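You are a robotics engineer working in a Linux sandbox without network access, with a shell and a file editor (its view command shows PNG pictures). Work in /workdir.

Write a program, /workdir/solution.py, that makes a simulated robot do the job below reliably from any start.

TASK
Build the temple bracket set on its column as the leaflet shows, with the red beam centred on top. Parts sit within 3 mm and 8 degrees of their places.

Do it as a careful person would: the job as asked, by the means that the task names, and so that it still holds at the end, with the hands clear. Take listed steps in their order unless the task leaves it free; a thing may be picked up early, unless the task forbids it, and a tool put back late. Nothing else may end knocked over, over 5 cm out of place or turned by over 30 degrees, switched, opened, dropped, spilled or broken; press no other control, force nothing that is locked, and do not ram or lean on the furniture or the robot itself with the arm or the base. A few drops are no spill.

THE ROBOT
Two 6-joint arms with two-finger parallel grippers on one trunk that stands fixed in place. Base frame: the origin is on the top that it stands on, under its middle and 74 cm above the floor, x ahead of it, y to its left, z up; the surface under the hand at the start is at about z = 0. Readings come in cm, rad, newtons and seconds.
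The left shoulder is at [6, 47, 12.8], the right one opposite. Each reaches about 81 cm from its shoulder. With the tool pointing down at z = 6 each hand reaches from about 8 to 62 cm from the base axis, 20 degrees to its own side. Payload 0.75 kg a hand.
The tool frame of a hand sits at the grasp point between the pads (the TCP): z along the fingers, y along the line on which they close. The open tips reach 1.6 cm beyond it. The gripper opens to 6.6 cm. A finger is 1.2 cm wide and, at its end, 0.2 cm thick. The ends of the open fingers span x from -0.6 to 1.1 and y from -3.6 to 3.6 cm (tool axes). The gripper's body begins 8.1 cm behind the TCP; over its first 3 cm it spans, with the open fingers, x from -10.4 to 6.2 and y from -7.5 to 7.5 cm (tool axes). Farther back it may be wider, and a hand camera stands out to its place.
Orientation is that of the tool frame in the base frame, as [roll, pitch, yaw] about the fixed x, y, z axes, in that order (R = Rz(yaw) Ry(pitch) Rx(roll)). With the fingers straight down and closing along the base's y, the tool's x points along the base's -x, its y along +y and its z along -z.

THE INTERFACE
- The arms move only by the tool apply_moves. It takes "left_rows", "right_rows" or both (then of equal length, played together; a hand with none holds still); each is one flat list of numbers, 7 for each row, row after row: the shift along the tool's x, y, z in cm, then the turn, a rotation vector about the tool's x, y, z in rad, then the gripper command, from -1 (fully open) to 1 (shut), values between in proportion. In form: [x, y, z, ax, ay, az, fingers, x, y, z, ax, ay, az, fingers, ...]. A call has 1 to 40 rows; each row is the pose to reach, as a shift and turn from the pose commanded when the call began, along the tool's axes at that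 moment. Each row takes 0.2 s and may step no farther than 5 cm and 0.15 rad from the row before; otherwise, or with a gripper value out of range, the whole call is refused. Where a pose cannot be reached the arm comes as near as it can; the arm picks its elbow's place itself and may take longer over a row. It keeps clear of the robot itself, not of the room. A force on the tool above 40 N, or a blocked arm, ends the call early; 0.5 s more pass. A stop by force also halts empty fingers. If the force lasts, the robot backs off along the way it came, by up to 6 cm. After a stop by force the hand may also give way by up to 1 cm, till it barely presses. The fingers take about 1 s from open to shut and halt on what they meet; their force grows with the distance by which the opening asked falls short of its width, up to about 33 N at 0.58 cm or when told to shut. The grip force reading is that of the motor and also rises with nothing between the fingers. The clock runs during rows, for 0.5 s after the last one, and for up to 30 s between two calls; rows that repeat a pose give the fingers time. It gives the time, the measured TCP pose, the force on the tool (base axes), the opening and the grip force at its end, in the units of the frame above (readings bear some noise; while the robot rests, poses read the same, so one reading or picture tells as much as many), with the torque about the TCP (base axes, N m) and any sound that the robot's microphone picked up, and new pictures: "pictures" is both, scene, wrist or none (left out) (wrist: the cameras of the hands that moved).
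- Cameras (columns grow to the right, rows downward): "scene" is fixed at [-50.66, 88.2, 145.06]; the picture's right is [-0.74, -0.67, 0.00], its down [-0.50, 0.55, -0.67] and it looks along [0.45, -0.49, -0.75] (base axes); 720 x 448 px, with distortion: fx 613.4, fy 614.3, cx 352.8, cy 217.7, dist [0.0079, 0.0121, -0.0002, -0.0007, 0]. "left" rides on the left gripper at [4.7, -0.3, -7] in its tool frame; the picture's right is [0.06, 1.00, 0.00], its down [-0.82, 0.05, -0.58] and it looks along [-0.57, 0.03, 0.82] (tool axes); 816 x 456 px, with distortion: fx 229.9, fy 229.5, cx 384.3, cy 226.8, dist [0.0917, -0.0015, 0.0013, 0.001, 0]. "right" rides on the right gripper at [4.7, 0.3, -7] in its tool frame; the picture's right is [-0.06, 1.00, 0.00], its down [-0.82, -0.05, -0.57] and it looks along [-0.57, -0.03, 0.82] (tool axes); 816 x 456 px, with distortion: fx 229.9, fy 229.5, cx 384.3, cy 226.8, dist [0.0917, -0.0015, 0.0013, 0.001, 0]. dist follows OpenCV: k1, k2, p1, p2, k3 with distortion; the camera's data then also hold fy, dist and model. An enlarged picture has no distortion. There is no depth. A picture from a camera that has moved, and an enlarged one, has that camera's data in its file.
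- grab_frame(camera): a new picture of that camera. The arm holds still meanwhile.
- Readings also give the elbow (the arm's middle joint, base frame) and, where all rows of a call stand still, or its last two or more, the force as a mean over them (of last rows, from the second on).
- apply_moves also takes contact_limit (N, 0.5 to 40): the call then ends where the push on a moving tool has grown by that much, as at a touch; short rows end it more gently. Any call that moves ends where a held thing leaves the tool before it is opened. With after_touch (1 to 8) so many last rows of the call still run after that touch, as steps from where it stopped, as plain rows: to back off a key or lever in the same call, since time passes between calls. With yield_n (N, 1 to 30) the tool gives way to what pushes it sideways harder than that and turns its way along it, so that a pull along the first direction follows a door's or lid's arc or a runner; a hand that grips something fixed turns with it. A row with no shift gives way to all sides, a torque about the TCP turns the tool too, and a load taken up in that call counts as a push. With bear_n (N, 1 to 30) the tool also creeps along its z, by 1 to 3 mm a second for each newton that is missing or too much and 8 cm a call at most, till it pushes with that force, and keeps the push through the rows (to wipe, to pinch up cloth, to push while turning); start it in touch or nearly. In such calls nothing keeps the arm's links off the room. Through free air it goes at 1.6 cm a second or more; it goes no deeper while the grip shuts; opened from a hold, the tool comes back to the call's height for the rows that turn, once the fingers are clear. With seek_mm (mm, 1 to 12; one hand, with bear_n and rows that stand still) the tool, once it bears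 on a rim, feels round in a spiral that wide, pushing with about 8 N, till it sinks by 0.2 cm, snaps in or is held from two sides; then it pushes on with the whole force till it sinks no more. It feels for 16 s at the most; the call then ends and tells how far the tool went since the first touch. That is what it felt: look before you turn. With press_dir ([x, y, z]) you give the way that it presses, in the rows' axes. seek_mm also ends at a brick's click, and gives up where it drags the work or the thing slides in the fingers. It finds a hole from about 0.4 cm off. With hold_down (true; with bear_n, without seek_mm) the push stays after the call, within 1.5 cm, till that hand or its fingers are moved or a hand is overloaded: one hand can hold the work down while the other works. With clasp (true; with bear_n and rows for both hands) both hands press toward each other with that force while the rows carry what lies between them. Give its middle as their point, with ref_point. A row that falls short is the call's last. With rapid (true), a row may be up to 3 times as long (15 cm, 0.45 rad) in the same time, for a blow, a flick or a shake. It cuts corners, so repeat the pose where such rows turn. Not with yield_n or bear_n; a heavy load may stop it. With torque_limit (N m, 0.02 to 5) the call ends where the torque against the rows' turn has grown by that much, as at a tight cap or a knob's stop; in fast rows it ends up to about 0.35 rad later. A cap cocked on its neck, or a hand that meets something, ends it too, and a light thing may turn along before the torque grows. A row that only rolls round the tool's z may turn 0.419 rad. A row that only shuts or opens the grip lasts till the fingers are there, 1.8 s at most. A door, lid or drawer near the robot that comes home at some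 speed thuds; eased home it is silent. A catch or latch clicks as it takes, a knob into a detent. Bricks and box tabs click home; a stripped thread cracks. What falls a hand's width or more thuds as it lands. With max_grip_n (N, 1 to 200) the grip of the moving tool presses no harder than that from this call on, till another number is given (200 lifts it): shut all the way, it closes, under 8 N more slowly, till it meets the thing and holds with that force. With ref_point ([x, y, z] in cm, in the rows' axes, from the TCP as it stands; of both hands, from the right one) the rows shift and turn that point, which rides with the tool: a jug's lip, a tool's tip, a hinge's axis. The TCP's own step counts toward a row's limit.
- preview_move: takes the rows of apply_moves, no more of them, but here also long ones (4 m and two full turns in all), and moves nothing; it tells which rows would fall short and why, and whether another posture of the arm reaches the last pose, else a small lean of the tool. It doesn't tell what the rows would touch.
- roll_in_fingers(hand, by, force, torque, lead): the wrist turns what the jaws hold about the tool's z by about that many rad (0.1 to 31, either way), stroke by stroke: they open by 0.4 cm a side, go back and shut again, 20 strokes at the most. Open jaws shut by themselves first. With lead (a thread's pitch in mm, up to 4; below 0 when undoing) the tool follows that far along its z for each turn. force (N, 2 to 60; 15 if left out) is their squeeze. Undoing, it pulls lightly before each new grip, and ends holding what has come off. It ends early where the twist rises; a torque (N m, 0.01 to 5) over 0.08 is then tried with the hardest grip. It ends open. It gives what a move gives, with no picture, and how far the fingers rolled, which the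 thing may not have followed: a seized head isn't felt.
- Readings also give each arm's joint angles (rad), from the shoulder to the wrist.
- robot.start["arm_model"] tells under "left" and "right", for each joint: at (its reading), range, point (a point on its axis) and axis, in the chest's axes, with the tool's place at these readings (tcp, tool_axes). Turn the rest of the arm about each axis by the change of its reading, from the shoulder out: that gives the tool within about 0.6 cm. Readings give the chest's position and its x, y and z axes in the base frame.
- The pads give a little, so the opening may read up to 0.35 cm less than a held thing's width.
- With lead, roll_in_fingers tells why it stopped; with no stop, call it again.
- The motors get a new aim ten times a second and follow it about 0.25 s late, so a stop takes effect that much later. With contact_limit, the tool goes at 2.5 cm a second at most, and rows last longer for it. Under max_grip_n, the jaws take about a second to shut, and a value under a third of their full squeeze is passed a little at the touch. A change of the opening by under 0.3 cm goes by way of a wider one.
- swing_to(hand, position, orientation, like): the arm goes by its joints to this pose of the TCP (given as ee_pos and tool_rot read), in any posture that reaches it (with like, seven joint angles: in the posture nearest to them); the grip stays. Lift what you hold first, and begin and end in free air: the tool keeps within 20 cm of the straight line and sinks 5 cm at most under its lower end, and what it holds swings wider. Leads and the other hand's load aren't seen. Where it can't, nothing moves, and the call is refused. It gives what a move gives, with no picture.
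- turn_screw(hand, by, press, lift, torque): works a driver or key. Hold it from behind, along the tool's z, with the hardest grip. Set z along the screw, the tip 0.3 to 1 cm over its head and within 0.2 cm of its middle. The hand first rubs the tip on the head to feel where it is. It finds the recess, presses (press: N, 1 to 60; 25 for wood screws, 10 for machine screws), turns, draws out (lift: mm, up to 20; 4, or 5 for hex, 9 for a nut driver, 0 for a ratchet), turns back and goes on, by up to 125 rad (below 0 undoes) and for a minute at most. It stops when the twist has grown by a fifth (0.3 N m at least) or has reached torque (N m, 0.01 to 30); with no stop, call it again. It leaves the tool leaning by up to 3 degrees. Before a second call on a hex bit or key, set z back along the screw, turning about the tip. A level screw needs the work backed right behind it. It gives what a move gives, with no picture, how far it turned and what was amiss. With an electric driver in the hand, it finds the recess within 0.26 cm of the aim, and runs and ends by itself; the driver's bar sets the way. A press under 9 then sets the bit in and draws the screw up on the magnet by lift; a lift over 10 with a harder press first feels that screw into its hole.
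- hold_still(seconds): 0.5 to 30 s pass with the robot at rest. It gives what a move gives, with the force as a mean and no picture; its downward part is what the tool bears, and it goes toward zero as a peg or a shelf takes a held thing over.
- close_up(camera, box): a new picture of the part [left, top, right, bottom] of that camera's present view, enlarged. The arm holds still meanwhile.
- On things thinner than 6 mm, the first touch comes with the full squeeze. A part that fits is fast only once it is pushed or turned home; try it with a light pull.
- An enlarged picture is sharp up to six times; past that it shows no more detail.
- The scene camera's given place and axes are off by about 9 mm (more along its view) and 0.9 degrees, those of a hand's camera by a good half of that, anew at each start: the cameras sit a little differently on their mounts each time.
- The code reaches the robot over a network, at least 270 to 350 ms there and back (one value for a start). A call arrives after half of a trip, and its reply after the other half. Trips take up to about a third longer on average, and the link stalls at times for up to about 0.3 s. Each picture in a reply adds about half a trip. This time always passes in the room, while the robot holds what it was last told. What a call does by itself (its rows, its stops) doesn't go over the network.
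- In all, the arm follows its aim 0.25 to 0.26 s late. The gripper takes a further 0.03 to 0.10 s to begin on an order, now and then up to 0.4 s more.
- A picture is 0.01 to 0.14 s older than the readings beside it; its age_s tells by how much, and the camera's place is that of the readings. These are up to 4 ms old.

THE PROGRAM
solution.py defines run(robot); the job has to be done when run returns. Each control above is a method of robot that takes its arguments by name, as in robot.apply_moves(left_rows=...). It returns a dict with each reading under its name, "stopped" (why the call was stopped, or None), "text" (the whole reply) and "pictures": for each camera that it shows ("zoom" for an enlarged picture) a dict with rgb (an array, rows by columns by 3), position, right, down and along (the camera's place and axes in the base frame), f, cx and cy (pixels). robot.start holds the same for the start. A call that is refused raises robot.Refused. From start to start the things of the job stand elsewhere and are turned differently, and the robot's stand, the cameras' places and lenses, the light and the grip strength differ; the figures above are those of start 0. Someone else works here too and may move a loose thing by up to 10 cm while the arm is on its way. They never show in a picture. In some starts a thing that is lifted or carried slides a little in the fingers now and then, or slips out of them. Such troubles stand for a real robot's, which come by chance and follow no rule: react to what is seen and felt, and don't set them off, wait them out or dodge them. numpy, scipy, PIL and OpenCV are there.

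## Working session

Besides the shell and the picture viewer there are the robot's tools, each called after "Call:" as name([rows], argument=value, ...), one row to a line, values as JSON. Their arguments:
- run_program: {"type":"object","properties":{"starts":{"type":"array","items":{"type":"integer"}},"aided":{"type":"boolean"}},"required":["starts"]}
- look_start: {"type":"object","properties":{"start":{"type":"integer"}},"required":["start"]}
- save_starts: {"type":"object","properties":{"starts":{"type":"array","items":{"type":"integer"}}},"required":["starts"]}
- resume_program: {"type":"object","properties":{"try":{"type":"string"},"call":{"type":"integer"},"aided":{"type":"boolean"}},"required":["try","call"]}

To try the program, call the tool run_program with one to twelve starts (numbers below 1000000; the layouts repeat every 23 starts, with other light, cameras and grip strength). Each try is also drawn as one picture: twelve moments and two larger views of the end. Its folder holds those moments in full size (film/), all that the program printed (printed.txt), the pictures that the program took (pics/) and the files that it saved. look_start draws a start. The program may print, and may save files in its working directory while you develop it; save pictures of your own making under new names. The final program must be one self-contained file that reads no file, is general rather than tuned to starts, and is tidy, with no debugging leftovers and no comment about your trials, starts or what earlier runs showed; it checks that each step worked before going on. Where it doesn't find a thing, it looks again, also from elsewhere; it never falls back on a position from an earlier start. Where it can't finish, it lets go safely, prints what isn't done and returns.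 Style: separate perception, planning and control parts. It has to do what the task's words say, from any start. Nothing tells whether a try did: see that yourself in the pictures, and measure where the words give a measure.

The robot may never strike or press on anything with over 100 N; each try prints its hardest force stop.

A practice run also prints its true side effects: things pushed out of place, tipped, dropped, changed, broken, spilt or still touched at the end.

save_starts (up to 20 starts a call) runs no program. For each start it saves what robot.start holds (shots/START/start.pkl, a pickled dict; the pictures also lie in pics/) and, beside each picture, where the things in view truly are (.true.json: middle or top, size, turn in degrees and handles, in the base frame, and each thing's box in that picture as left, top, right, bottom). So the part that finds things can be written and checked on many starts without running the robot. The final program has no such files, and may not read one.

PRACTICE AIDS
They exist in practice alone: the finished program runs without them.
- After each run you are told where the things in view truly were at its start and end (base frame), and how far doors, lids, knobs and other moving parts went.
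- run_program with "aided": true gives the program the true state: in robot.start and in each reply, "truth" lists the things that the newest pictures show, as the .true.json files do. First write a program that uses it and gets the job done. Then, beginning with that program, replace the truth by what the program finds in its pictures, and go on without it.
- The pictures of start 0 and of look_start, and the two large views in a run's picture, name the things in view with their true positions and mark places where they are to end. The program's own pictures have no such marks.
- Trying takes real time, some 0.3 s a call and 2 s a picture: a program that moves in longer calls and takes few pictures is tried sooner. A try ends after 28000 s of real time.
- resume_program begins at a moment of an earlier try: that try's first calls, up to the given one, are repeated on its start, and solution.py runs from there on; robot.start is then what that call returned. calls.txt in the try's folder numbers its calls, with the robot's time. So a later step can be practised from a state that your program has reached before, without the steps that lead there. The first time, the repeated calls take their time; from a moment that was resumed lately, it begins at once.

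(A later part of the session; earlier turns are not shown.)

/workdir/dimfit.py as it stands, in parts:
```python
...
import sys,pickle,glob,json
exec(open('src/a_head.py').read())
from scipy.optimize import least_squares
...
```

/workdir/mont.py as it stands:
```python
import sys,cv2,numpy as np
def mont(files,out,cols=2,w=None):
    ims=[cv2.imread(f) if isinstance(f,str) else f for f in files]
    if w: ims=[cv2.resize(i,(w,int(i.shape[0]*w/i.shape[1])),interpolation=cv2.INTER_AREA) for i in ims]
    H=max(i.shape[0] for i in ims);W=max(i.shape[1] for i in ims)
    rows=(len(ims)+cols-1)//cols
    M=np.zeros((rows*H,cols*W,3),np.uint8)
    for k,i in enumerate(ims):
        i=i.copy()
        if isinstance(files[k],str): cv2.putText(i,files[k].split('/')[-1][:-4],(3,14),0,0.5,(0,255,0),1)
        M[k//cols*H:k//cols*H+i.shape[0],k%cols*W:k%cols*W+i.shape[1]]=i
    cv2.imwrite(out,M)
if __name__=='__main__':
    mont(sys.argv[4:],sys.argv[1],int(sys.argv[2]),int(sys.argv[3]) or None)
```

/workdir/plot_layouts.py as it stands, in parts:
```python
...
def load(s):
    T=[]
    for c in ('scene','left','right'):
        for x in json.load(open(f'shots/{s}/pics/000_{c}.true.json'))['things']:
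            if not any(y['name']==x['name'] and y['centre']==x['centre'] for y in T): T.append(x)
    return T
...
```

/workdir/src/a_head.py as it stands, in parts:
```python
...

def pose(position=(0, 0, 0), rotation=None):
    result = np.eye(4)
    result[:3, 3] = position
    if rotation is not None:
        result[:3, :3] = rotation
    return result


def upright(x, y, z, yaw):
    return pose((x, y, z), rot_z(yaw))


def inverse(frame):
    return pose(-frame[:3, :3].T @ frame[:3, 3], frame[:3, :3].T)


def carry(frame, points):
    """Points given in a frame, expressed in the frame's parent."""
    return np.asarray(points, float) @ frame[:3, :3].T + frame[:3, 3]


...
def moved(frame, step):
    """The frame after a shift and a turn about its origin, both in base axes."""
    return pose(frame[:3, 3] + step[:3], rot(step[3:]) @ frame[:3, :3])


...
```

View /workdir/v/a.png

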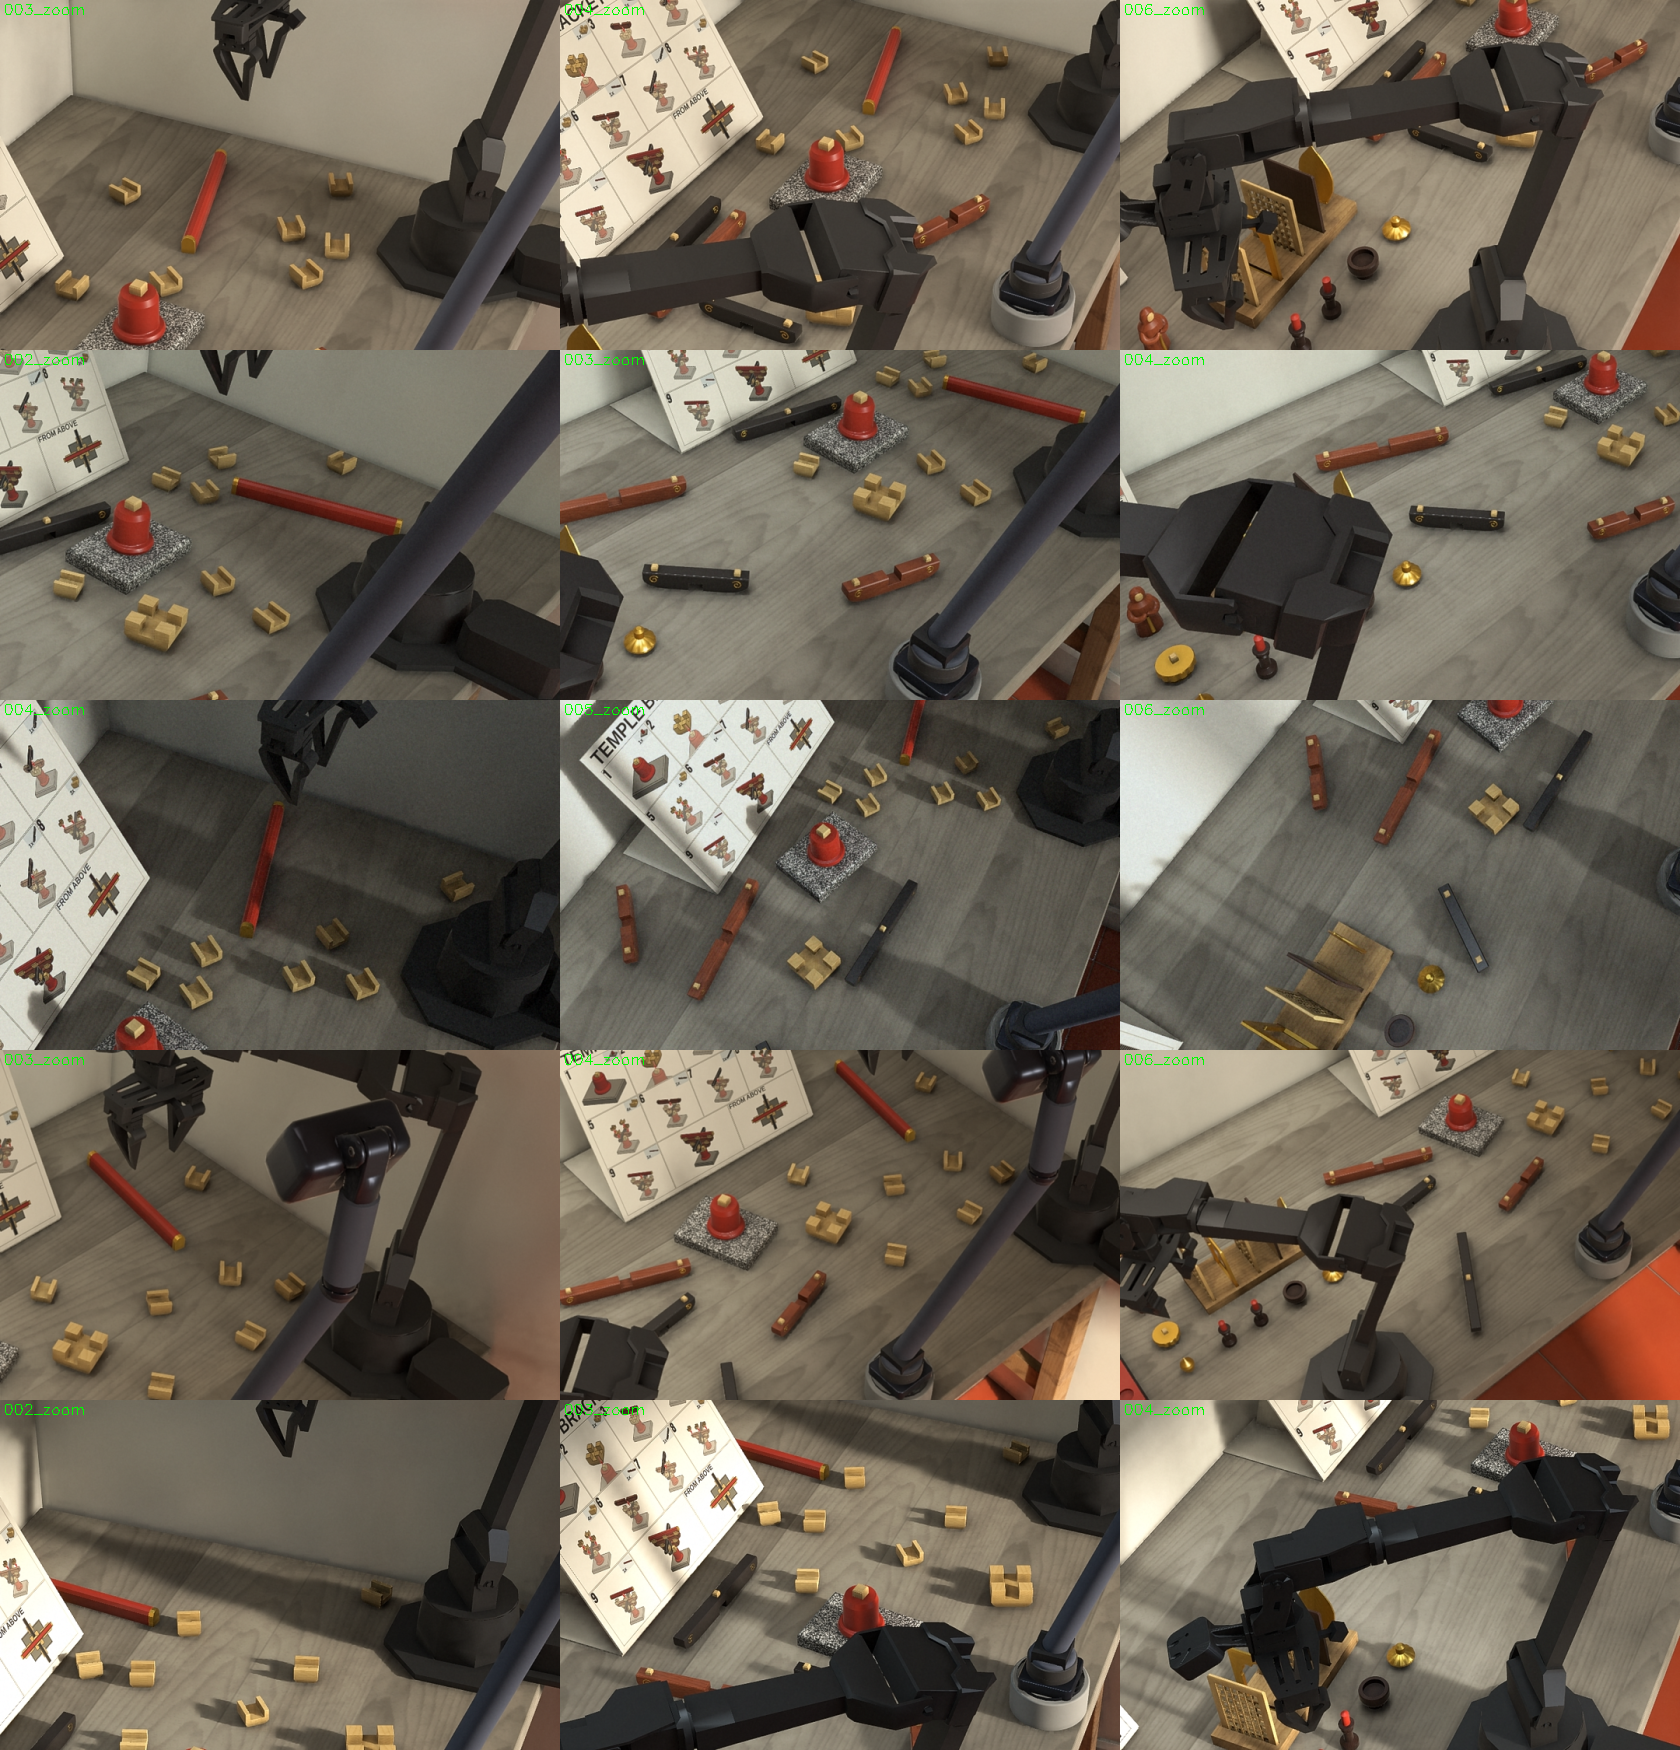

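View /workdir/v/layouts.png

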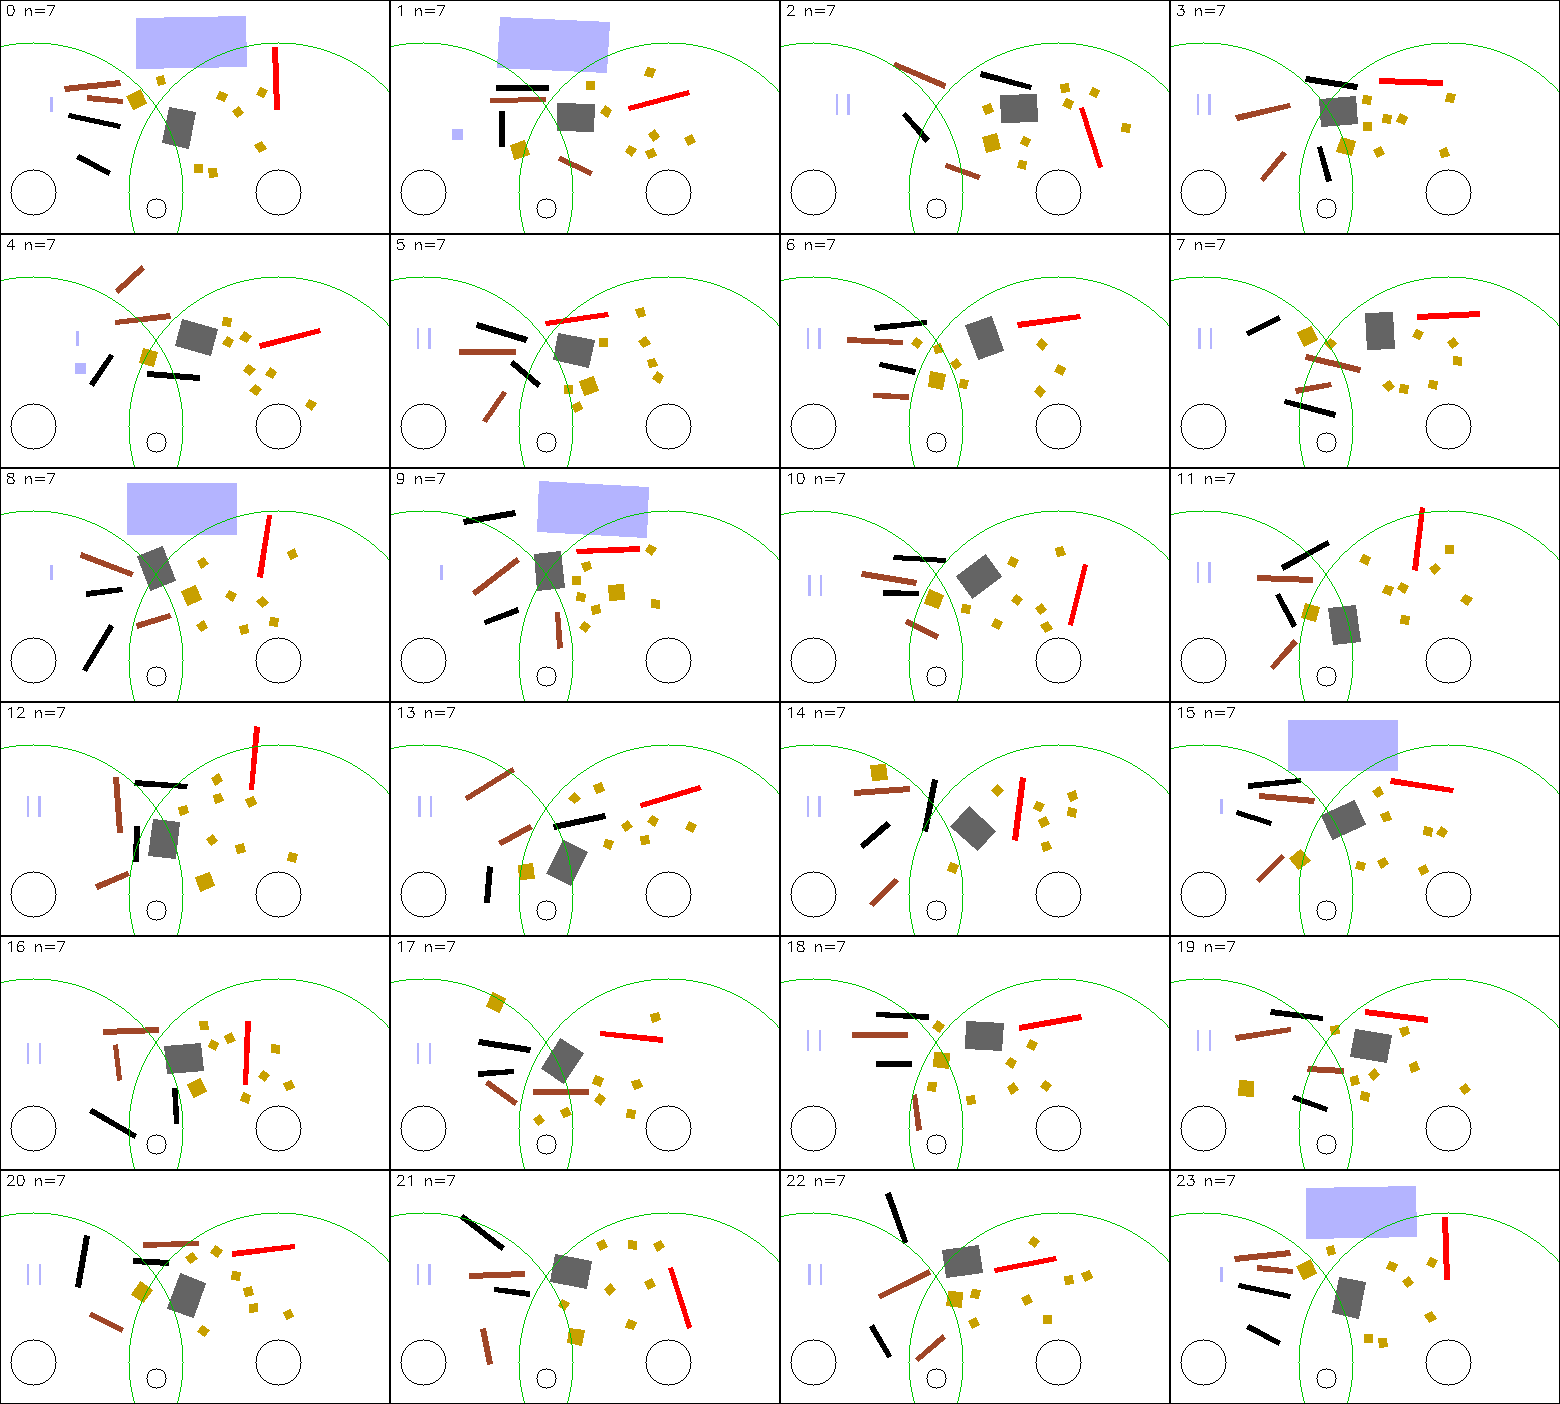

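```bash
cd /workdir && sed -n 1,14p plot_layouts.py && python3 - <<'E'
import json,glob
f=glob.glob('shots/0/pics/*scene*.true.json')[0]
d=json.load(open(f))
print(type(d)); 
for t in (d if isinstance(d,list) else d['things'])[:40]: print(str(t)[:200])
E
```

```text
import json,cv2,numpy as np
def load(s):
    T=[]
    for c in ('scene','left','right'):
        for x in json.load(open(f'shots/{s}/pics/000_{c}.true.json'))['things']:
            if not any(y['name']==x['name'] and y['centre']==x['centre'] for y in T): T.append(x)
    return T
if __name__=='__main__':
  ims=[]
  for s in range(24):
    T=load(s%23)
    S=2.6
    im=np.full((int(90*S),int(150*S),3),255,np.uint8)
    P=lambda x,y:(int((60-y)*S),int((80-x)*S))
<class 'dict'>
{'name': 'stone-footed column', 'centre': [30.9, -8.9, 4.5], 'size': [14.0, 10.4, 9.0], 'yaw': -11.0, 'tilt': 0, 'foot_top_z': [0.0, 9.0], 'box': [347, 199, 401, 245]}
{'name': 'large bearing block', 'centre': [41.6, 7.4, 1.8], 'size': [5.7, 5.7, 3.5], 'yaw': -155.0, 'tilt': 0, 'foot_top_z': [0.0, 3.5], 'box': [299, 218, 319, 237]}
{'name': 'short reddish arm', 'centre': [41.6, 19.6, 1.6], 'size': [13.6, 1.8, 3.2], 'yaw': -95.0, 'tilt': 0, 'foot_top_z': [0.0, 3.3], 'box': [261, 242, 294, 269]}
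{'name': 'short black arm', 'centre': [16.6, 24.0, 1.6], 'size': [13.6, 1.8, 3.2], 'yaw': 62.0, 'tilt': 0, 'foot_top_z': [0.0, 3.3], 'box': [311, 302, 356, 324]}
{'name': 'long reddish arm', 'centre': [47.0, 24.4, 1.6], 'size': [21.2, 1.8, 3.2], 'yaw': 96.0, 'tilt': 0, 'foot_top_z': [0.0, 3.3], 'box': [229, 228, 283, 279]}
{'name': 'long black arm', 'centre': [33.5, 23.7, 1.6], 'size': [20.0, 1.8, 3.2], 'yaw': -102.0, 'tilt': 0, 'foot_top_z': [0.0, 3.3], 'box': [257, 268, 300, 297]}
{'name': 'small bearing block', 'centre': [49.1, -1.9, 1.2], 'size': [3.1, 3.1, 2.3], 'yaw': -76.0, 'tilt': 0, 'foot_top_z': [0.0, 2.3], 'box': [309, 196, 321, 209]}
{'name': 'small bearing block', 'centre': [44.4, -40.7, 1.2], 'size': [3.1, 3.1, 2.3], 'yaw': -117.0, 'tilt': 0, 'foot_top_z': [0.0, 2.3], 'box': [400, 144, 412, 155]}
{'name': 'small bearing block', 'centre': [23.5, -40.2, 1.2], 'size': [3.1, 3.1, 2.3], 'yaw': 33.0, 'tilt': 0, 'foot_top_z': [0.0, 2.3], 'box': [448, 174, 459, 185]}
{'name': 'small bearing block', 'centre': [37.0, -31.5, 1.2], 'size': [3.1, 3.1, 2.3], 'yaw': -53.0, 'tilt': 0, 'foot_top_z': [0.0, 2.3], 'box': [400, 168, 410, 179]}
{'name': 'small bearing block', 'centre': [13.6, -21.9, 1.2], 'size': [3.1, 3.1, 2.3], 'yaw': -175.0, 'tilt': 0, 'foot_top_z': [0.0, 2.3], 'box': [437, 219, 451, 233]}
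{'name': 'small bearing block', 'centre': [15.2, -16.3, 1.2], 'size': [3.1, 3.1, 2.3], 'yaw': -87.0, 'tilt': 0, 'foot_top_z': [0.0, 2.3], 'box': [421, 226, 436, 240]}
{'name': 'small bearing block', 'centre': [42.9, -25.4, 1.2], 'size': [3.1, 3.1, 2.3], 'yaw': -112.0, 'tilt': 0, 'foot_top_z': [0.0, 2.3], 'box': [374, 168, 386, 180]}
{'name': 'eave beam', 'centre': [49.8, -46.2, 1.2], 'size': [24.0, 1.8, 2.4], 'yaw': 2.0, 'tilt': 0, 'foot_top_z': [0.0, 2.4], 'box': [383, 122, 433, 154]}
{'name': 'leaflet', 'centre': [63.7, -13.5, 13.3], 'size': [42.0, 19.3, 26.5], 'yaw': -89.0, 'tilt': 0, 'foot_top_z': [0.0, 26.5], 'box': [242, 66, 373, 214]}
{'name': 'leaf halo', 'centre': [39.8, 40.2, 6.6], 'size': [5.5, 0.7, 11.2], 'yaw': 0.0, 'tilt': 0, 'foot_top_z': [1.0, 12.2], 'box': [221, 278, 236, 303]}
```

```bash
cd /workdir && cat > walls.py <<'E'
import json,pickle,sys
exec(open('src/a_head.py').read())
from scipy.optimize import least_squares
from mont import mont
def cam(p): return pose(p['position'],Rotation.from_matrix(np.array([p['right'],p['down'],p['along']]).T).as_matrix())
def proj(p,C,X):
    K=np.array([[p['f'],0,p['cx']],[0,p.get('fy',p['f']),p['cy']],[0,0,1.]])
    return cv2.projectPoints(carry(inverse(C),X),np.zeros(3),np.zeros(3),K,np.array(p.get('dist',np.zeros(5)),float))[0][:,0]
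def truecam(s):
    p=json.load(open(f'shots/{s}/pics/000_scene.json'));T=json.load(open(f'shots/{s}/pics/000_scene.true.json'))['things']
    T=[t for t in T if min(t['box'])>1 and t['box'][2]<718 and t['box'][3]<446 and t['name']!='leaflet']
    Xs=[carry(upright(*t['centre'],np.radians(t['yaw'])),np.array(list(itertools.product((-.5,.5),repeat=3)))*t['size']) for t in T]
    C=cam(p)
    def res(x):
        o=[x*[1,1,1,60,60,60]]
        for t,X in zip(T,Xs):
            u=proj(p,moved(C,x),X);o.append((u.min(0)+u.max(0))/2-(np.array(t['box'][:2])+t['box'][2:])/2+.5)
        return np.concatenate(o)
    r=least_squares(res,np.zeros(6),loss='soft_l1');return p,moved(C,r.x),r.x
if __name__=='__main__':
    ims=[]
    for s in range(23):
        p,C,x=truecam(s);im=cv2.imread(f'shots/{s}/pics/000_scene.png');S=2.8
        xs=85-np.arange(int(85*S))/S;ys=55-np.arange(int(150*S))/S
        G=np.stack(np.broadcast_arrays(xs[:,None],ys[None],0.),-1)
        u=proj(p,C,G.reshape(-1,3)).reshape(*G.shape[:2],2).astype(np.float32)
        o=cv2.remap(im,u[...,0],u[...,1],cv2.INTER_LINEAR)
        for y in range(-90,60,10): cv2.line(o,(int((55-y)*S),len(o)-(14 if y%50==0 else 6)),(int((55-y)*S),len(o)),(0,255,255))
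        for y in (-60,-70,-80): cv2.circle(o,(int((55-y)*S),int(35*S)),1,(255,0,0),-1)
        cv2.putText(o,str(s),(3,14),0,.5,(0,0,255),2);ims.append(o)
    mont(ims,'v/a.png',4)
E
python3 walls.py
```

```text
Traceback (most recent call last):
  File "/workdir/walls.py", line 23, in <module>
    p,C,x=truecam(s);im=cv2.imread(f'shots/{s}/pics/000_scene.png');S=2.8
          ~~~~~~~^^^
  File "/workdir/walls.py", line 11, in truecam
    T=[t for t in T if min(t['box'])>1 and t['box'][2]<718 and t['box'][3]<446 and t['name']!='leaflet']
                           ~^^^^^^^
KeyError: 'box'
```

View /workdir/v/a.png

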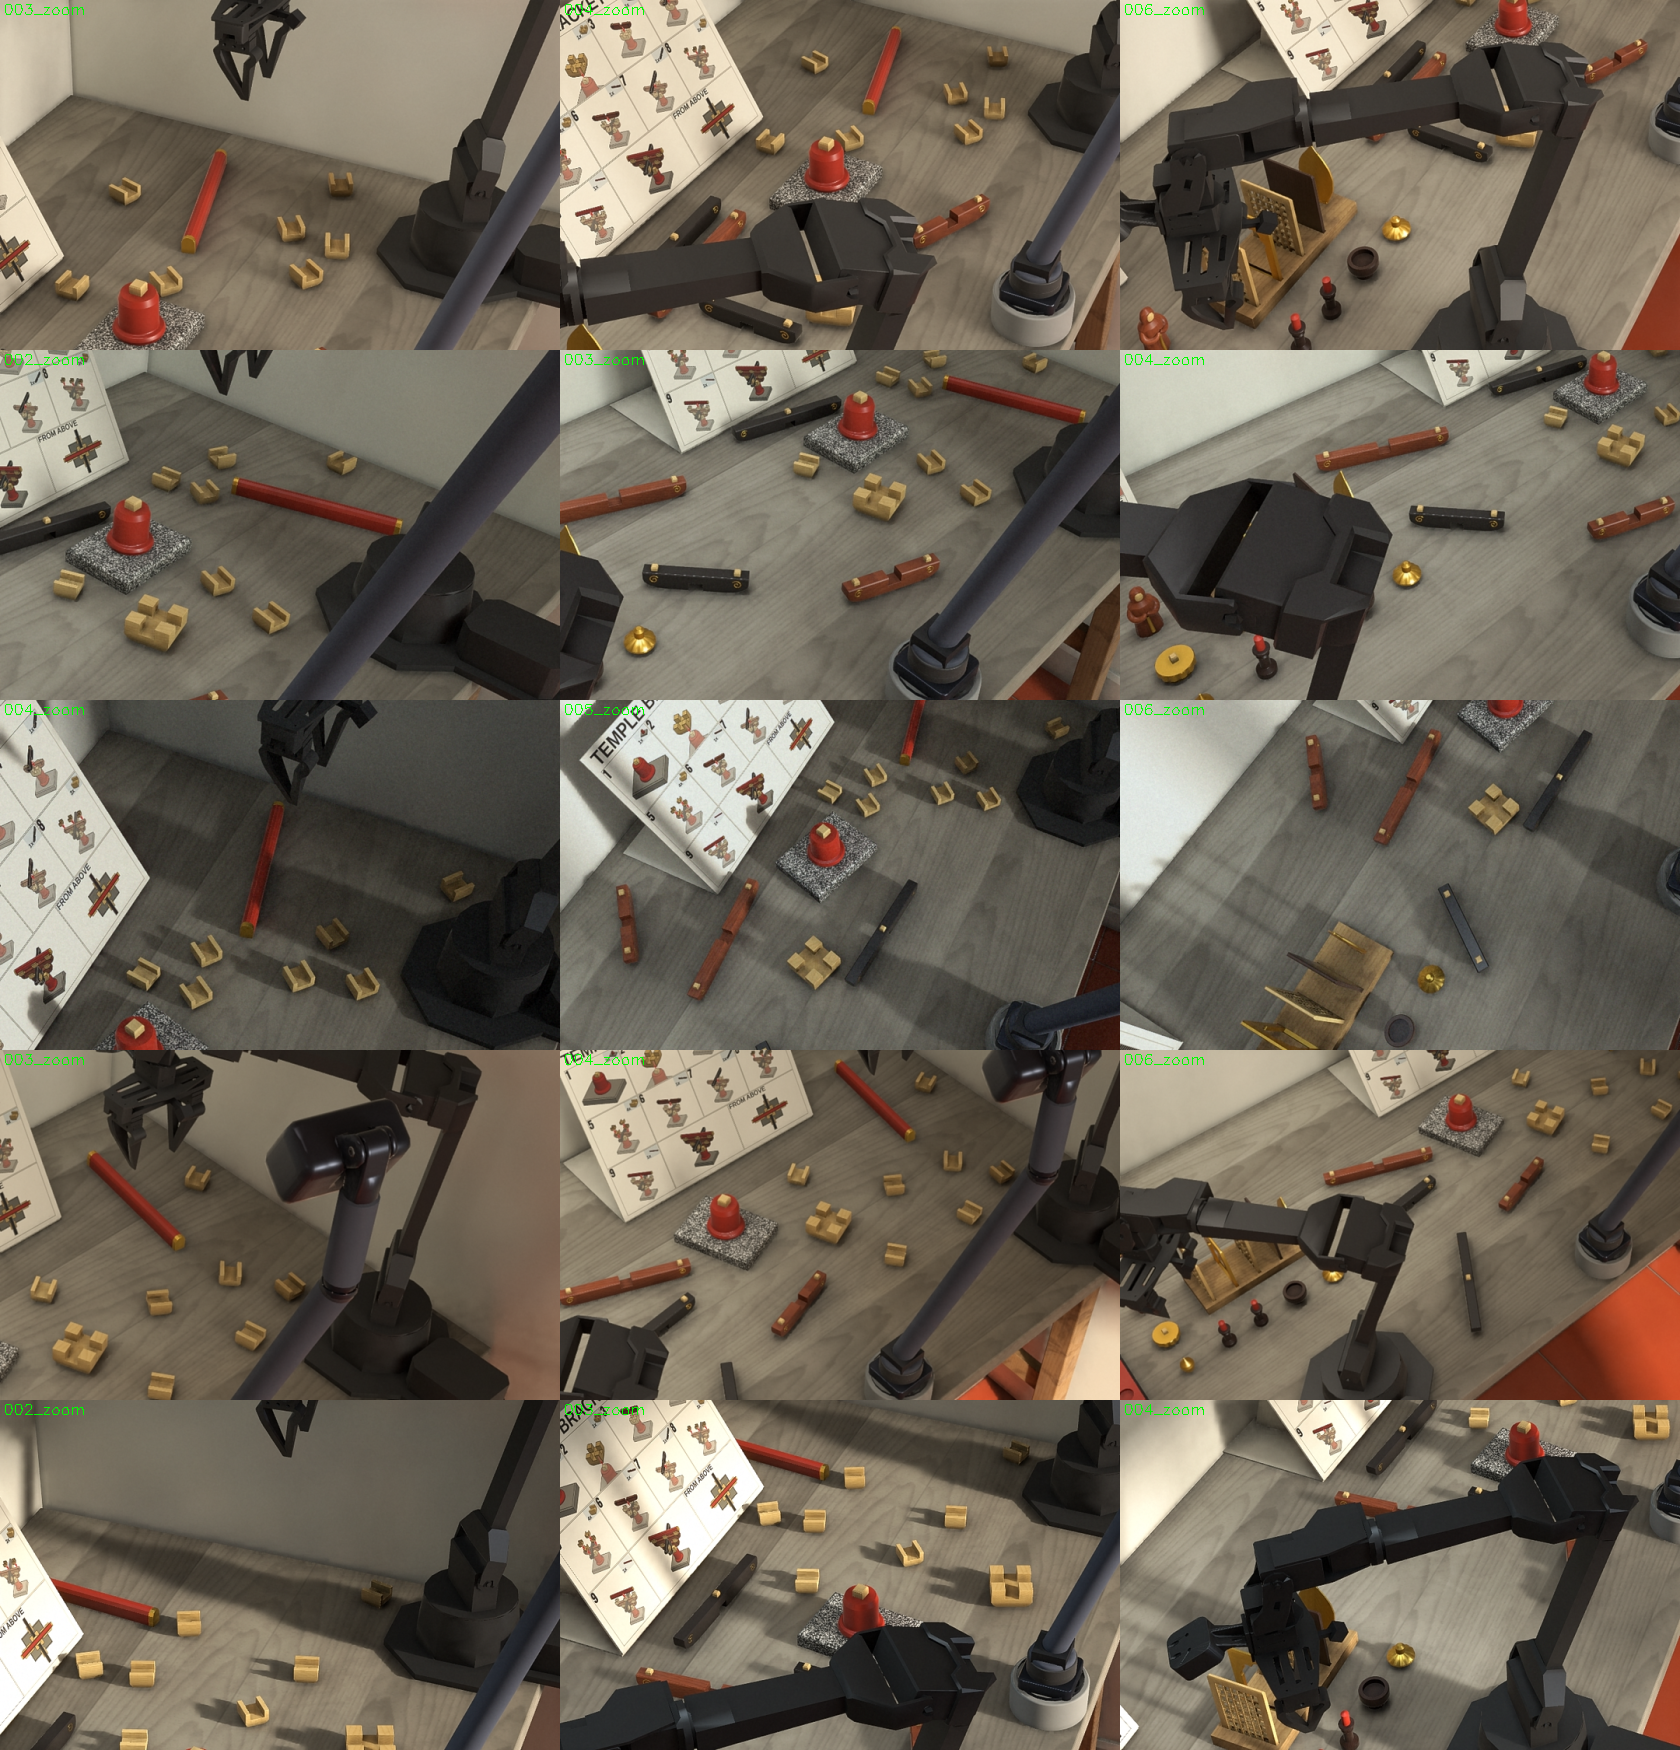

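```bash
cd /workdir && rm v/a.png; sed -i "s/if min(t\['box'\])>1/if 'box' in t and min(t['box'])>1/" walls.py && python3 walls.py
```

```text
(no output)
```

View /workdir/v/a.png

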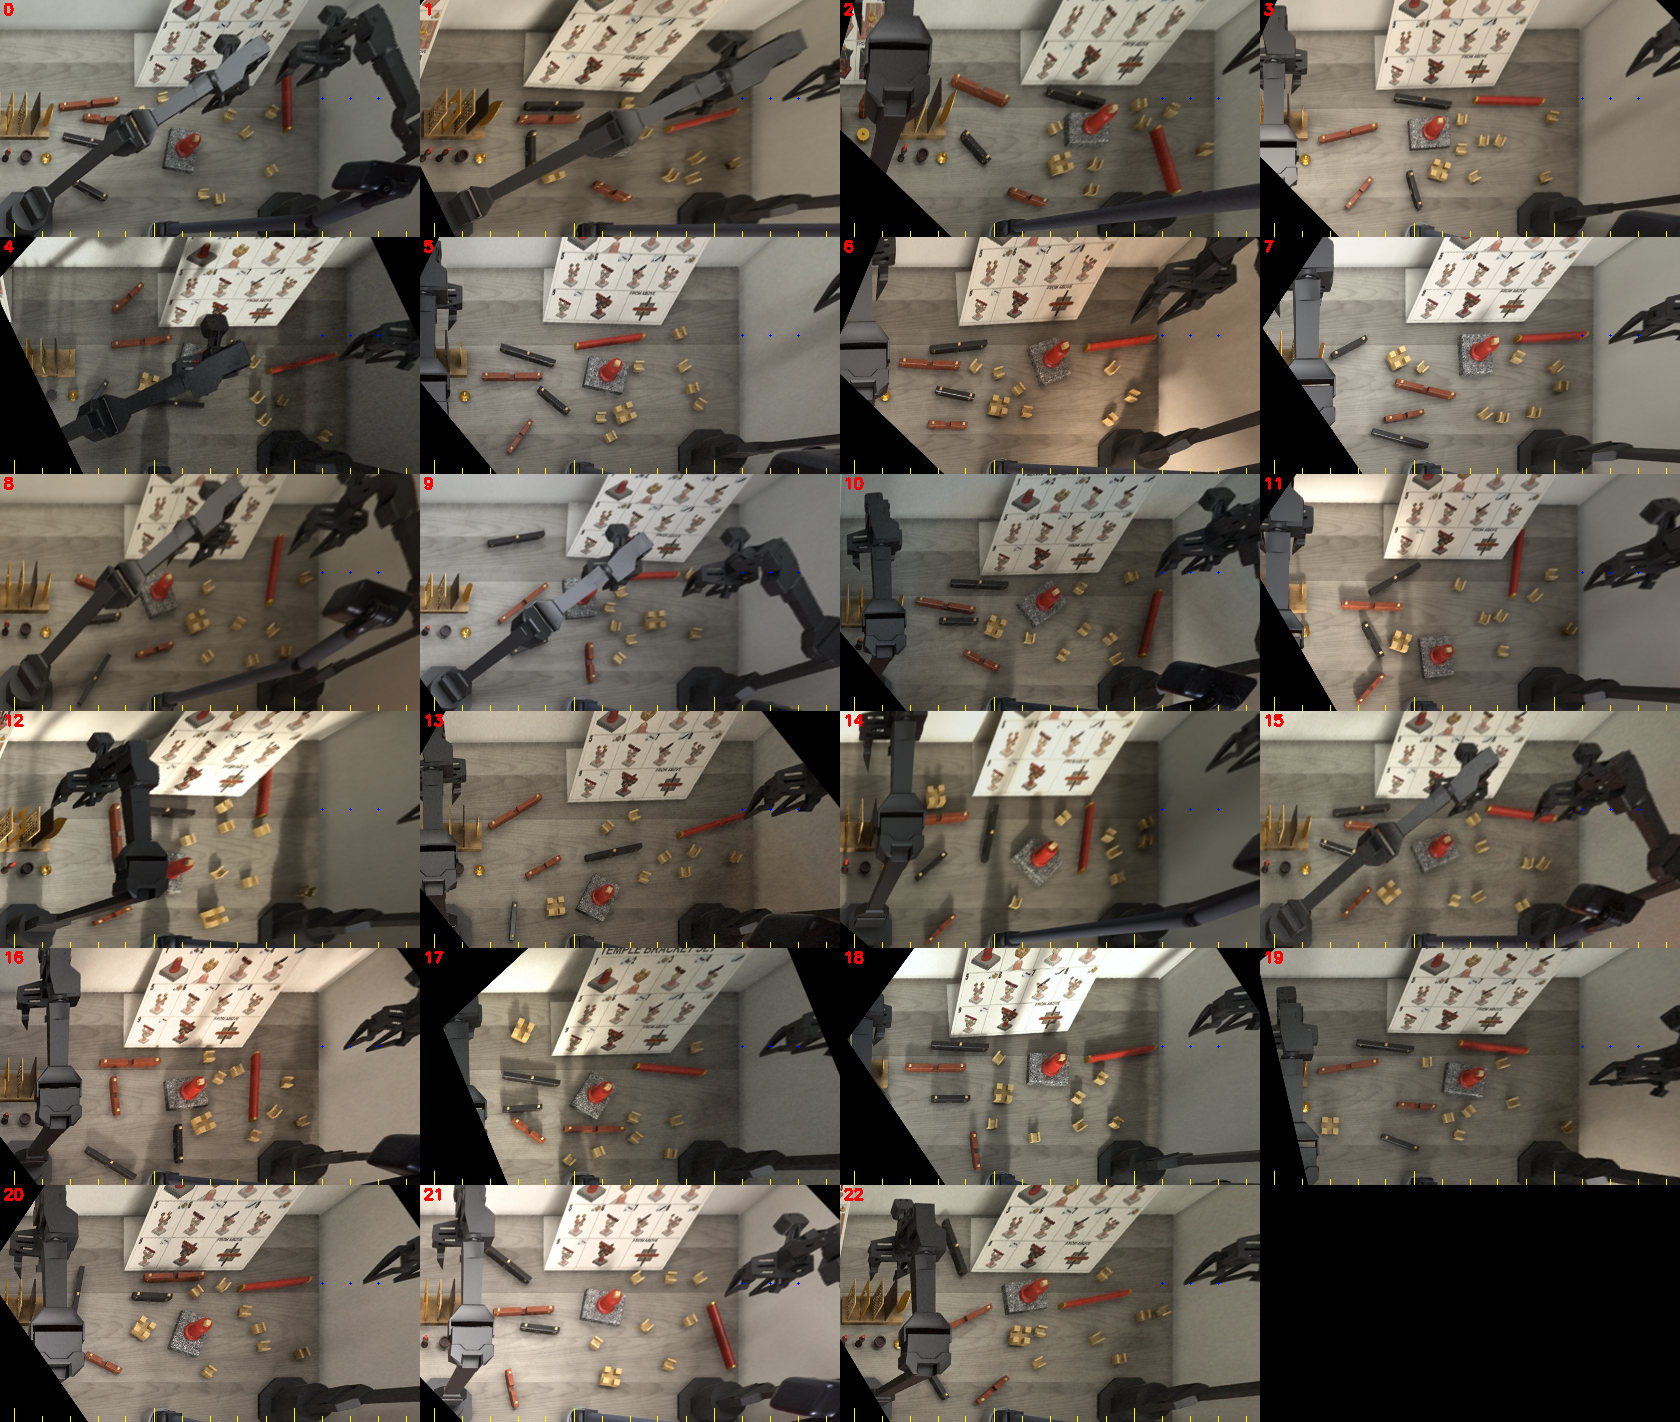

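```bash
cd /workdir && grep -v "^ *guess\|^ *pnp" dimfit2.py | cut -c1-260 | head -30; grep -v "^ *guess\|^ *pnp" dimfit3.py | cut -c1-260 | head -24; python3 - <<'E'
import pickle
for r in ('005_start7','006_start7'):
    d=pickle.load(open(f'runs/{r}/data.pkl','rb'))
    import glob
    fs=sorted(glob.glob(f'runs/{r}/pics/*.png'))[3:]
    print(r,len(fs),len(d['pics']))
    print([(f[-12:-4],p['cam'][0],p['tag']) for f,p in zip(fs,d['pics'])])
E
```

```text
from dimfit import *
def arm(kind):
    def make(p):
        L=p['L'];c=p['c'];w=p['w'];H=p['H'];n=p['n'];cb=p['cb']
        def sec(x,z0,z1,c0,c1): return [(x,s*y,z) for s in(-1,1) for y,z in((w-c0,z0),(w,z0+c0),(w,z1-c1),(w-c1,z1))]
        S=[]
        for s in(-1,1):
            V=sec(s*n,0,H,cb,c)
            for d,z in((p['d0'],0),(p['d1'],p['z1']),(p['d2'],p['z2']),(p['d3'],p['z3']),(0,p['z4'])): V+=sec(s*(L-d),z,H,cb,c)
            S.append((np.array(V),1))
        S.append((np.array(sum([sec(s*(n+.01),*((0,p['nz'],cb,.001) if 'r' in kind else (p['nz'],H,.001,c))) for s in(-1,1)],[])),1))
        for x in ([0] if kind=='lb' else [-p['px'],p['px']]):
            S.append((np.array(ring(p['ph'],H-.01,x)+ring(p['ph'],H+p['pz'],x)+ring(p['pt'],H+p['pH'],x)),0))
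        return S
    return make
P=dict(L=6.8,c=.13,cb=.13,w=.9,H=2.6,n=.96,nz=1.3,d0=3,d1=1.8,z1=.1,d2=.9,z2=.4,d3=.25,z3=.9,z4=1.5,px=5.3,ph=.37,pz=.45,pt=.25,pH=.65)
V=[guess(A,67,upright(20.9,4.7,0,rad(100)),[(-5.3,0,3.25),(-6.8,.77,2.6),(-6.8,-.77,2.6),(-.96,-.77,2.6)],[(407,274),(302,272),(367,331),(677,141)]),
P=fit(arm('sr'),P,['c','w','H','n','nz','px','ph','pz','pt','pH'],V,'sr')
V=[guess(B,34,upright(30,6,16.5,0),[(5.3,0,3.25),(-5.3,0,3.25),(6.8,-.9,2.6),(-6.8,-.9,2.6),(-.96,-.9,0)],[(271,261),(621,282),(219,237),(679,263),(482,166)]),
Q=fit(arm('sb'),P,['n','nz','px','z1','z2','z3','z4','cb'],V,'sb')
Q2=dict(Q,L=10.6,px=9.1)
V=[guess(C,8,upright(38.8,23.5,0,rad(87)),[(9.1,0,3.25),(-9.1,0,3.25)],[(116,370),(406,191)])]
fit(arm('lr'),Q2,['px','n'],V,'lr')
V=[guess(C,8,upright(44.9,13.6,0,rad(96)),[(0,0,3.25)],[(350,116)])]
fit(arm('lb'),dict(Q,L=10.),['n'],V,'lb')
def beam(p):
    def sec(x,e=0): return [(x,s*y,z) for s in(-1,1) for y,z in((p['w']-p['cb']+e,0),(p['w']+e,p['cb']),(p['w']+e,p['z0']),(p['y1']+e,p['z1']+e/2),(p['y2']+e/2,p['z2']+e))]+[(x,0,p['H']+e)]
    return [(np.array(sec(-p['x'])+sec(p['x'])),2)]+[(np.array(sec(s*p['x'],p['e'])+sec(s*12,p['e'])),3) for s in(-1,1)]
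W=upright(48.7,-47.2,0,rad(93))
V=[guess(A,18,W,[(-12,.9,0),(-12,0,2.4),(-11.3,0,2.4),(-12,-.9,1.6)],[(421,127),(367,218),(388,259),(293,222)]),
from dimfit import *
import dimfit
def circ(r,z): return [(r*np.cos(a),r*np.sin(a),z) for a in np.arange(48)*np.pi/24]
def col(p):
    return [(box(-7,7,-5.2,5.2,0,p['f']),4),(np.array(circ(p['rb0'],p['f']-.01)+circ(p['rb'],p['zb'])+circ(p['rb2'],p['zb2'])),2),
      (np.array(circ(p['r0'],p['zb'])+circ(p['r'],p['zs'])+circ(p['rt'],p['zt'])),2),(np.array(ring(p['th'],p['zt']-.01)+ring(p['th'],p['tz'])+ring(p['tt'],9.0)),0)]
W=upright(42.7,-20.9,0,rad(3));f=2.0;t=.66
V=[guess(A,3,W,[(t,-t,9),(t,t,9),(7,-5.2,f),(7,5.2,f),(2.1,0,7.8),(-3.2,0,2.4)],[(356,289),(413,296),(252,314),(461,342),(381,312),(390,97)]),
for d in V: d['bgr']=cv2.GaussianBlur(d['bgr'],(0,0),.5)
dimfit.samples.__defaults__=(None,0.96)
fit(col,dict(f=2.,rb0=3.05,rb=3.2,zb=2.4,rb2=3.,zb2=2.75,r0=2.45,r=2.42,zs=7,rt=2.1,zt=7.8,th=.8,tz=8.75,tt=.66),['f','rb0','rb','zb','r0','r','zs','rt','zt','th','tz','tt'],V,'col',nfix=1,Rs=(7,7,5,5,4,3,3,2,2))
# fingers
import pickle
st=pickle.load(open('shots/7/start.pkl','rb'));p=st['pictures']['right']
Tt=pose(st['right_ee_pos'],Rotation.from_euler('xyz',st['right_tool_rot']).as_matrix())
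M=inverse(Tt)@pose(p['position'],Rotation.from_matrix(np.array([p['right'],p['down'],p['along']]).T).as_matrix());print(M)
L=pickle.load(open('runs/005_start7/data.pkl','rb'))
zs=[q for q in L['pics'] if q['tag']=='fing' and 'dist' not in q];ops=[L['log'][q['nlog']-1]['r']['right_opening'] for q in zs];print(ops,[(q['f'],q['cx'],q['cy']) for q in zs]);print(sorted(glob.glob('runs/005_start7/pics/0[23]*zoom.png')))
D=[loadpic(A,n) for n in(29,33 if glob.glob('runs/005_start7/pics/033_zoom.png') else 32,36)]
def segs(x,op):
    w,th,a,b,c,e,g=x[6:13];S=[]
    for s in(-1,1):
        y=op/2+g
        S+=[((.25+w,s*(y+th),1.5),(.25+w+a*2.5,s*(y+th+b*2.5),-1)),((.25+w,s*y,1.5),(.25-w,s*y,1.5)),((.25-w,s*y,1.5),(.25-w-c*4,s*(y+e*4),-2.5)),((.25+w,s*(y+th),1.5),(.25+w,s*y,1.5))]
005_start7 42 42
[('02_right', 'r', 'col'), ('003_zoom', 'r', 'col'), ('06_right', 'r', 'col'), ('007_zoom', 'r', 'col'), ('10_right', 'r', 'col'), ('011_zoom', 'r', 'col'), ('13_right', 'r', 'beam'), ('014_zoom', 'r', 'beam'), ('17_right', 'r', 'beam'), ('018_zoom', 'r', 'beam'), ('20_right', 'r', 'small'), ('021_zoom', 'r', 'small'), ('24_right', 'r', 'small'), ('025_zoom', 'r', 'small'), ('28_right', 'r', 'fing'), ('029_zoom', 'r', 'fing'), ('32_right', 'r', 'fing'), ('033_zoom', 'r', 'fing'), ('35_right', 'r', 'fing'), ('036_zoom', 'r', 'fing'), ('38_right', 'r', 'fing'), ('040_zoom', 'r', 'fing'), ('43_right', 'r', 'pre'), ('46_right', 'r', 'at'), ('047_zoom', 's', 'at'), ('49_right', 'r', 'grip'), ('52_right', 'r', 'lift'), ('056_left', 'l', 'large'), ('057_zoom', 'l', 'large'), ('059_left', 'l', 'large'), ('060_zoom', 'l', 'large'), ('063_left', 'l', 'sr'), ('064_zoom', 'l', 'sr'), ('066_left', 'l', 'sr'), ('067_zoom', 'l', 'sr'), ('073_left', 'l', 'hand'), ('074_zoom', 'l', 'hand'), ('075_zoom',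 'l', 'hand'), ('078_zoom', 'l', 'hand'), ('079_zoom', 'l', 'hand'), ('082_zoom', 'l', 'under'), ('084_zoom', 'l', 'under')]
006_start7 21 21
[('005_zoom', 'l', 'pre'), ('009_zoom', 'l', 'grip'), ('011_zoom', 'l', 'lift'), ('014_zoom', 'r', 'short reddish arm'), ('016_zoom', 'r', 'short reddish arm'), ('025_zoom', 'l', 'pre'), ('029_zoom', 'l', 'grip'), ('032_zoom', 'l', 'lift'), ('034_zoom', 'r', 'short black arm'), ('037_zoom', 'r', 'short black arm'), ('039_zoom', 'r', 'short black arm'), ('048_zoom', 'l', 'pre'), ('052_zoom', 'l', 'grip'), ('054_zoom', 'l', 'lift'), ('057_zoom', 'r', 'large bearing block'), ('059_zoom', 'r', 'large bearing block'), ('071_zoom', 'r', 'pre'), ('075_zoom', 'r', 'grip'), ('077_zoom', 'r', 'lift'), ('080_zoom', 'l', 'eave beam'), ('082_zoom', 'l', 'eave beam')]
```

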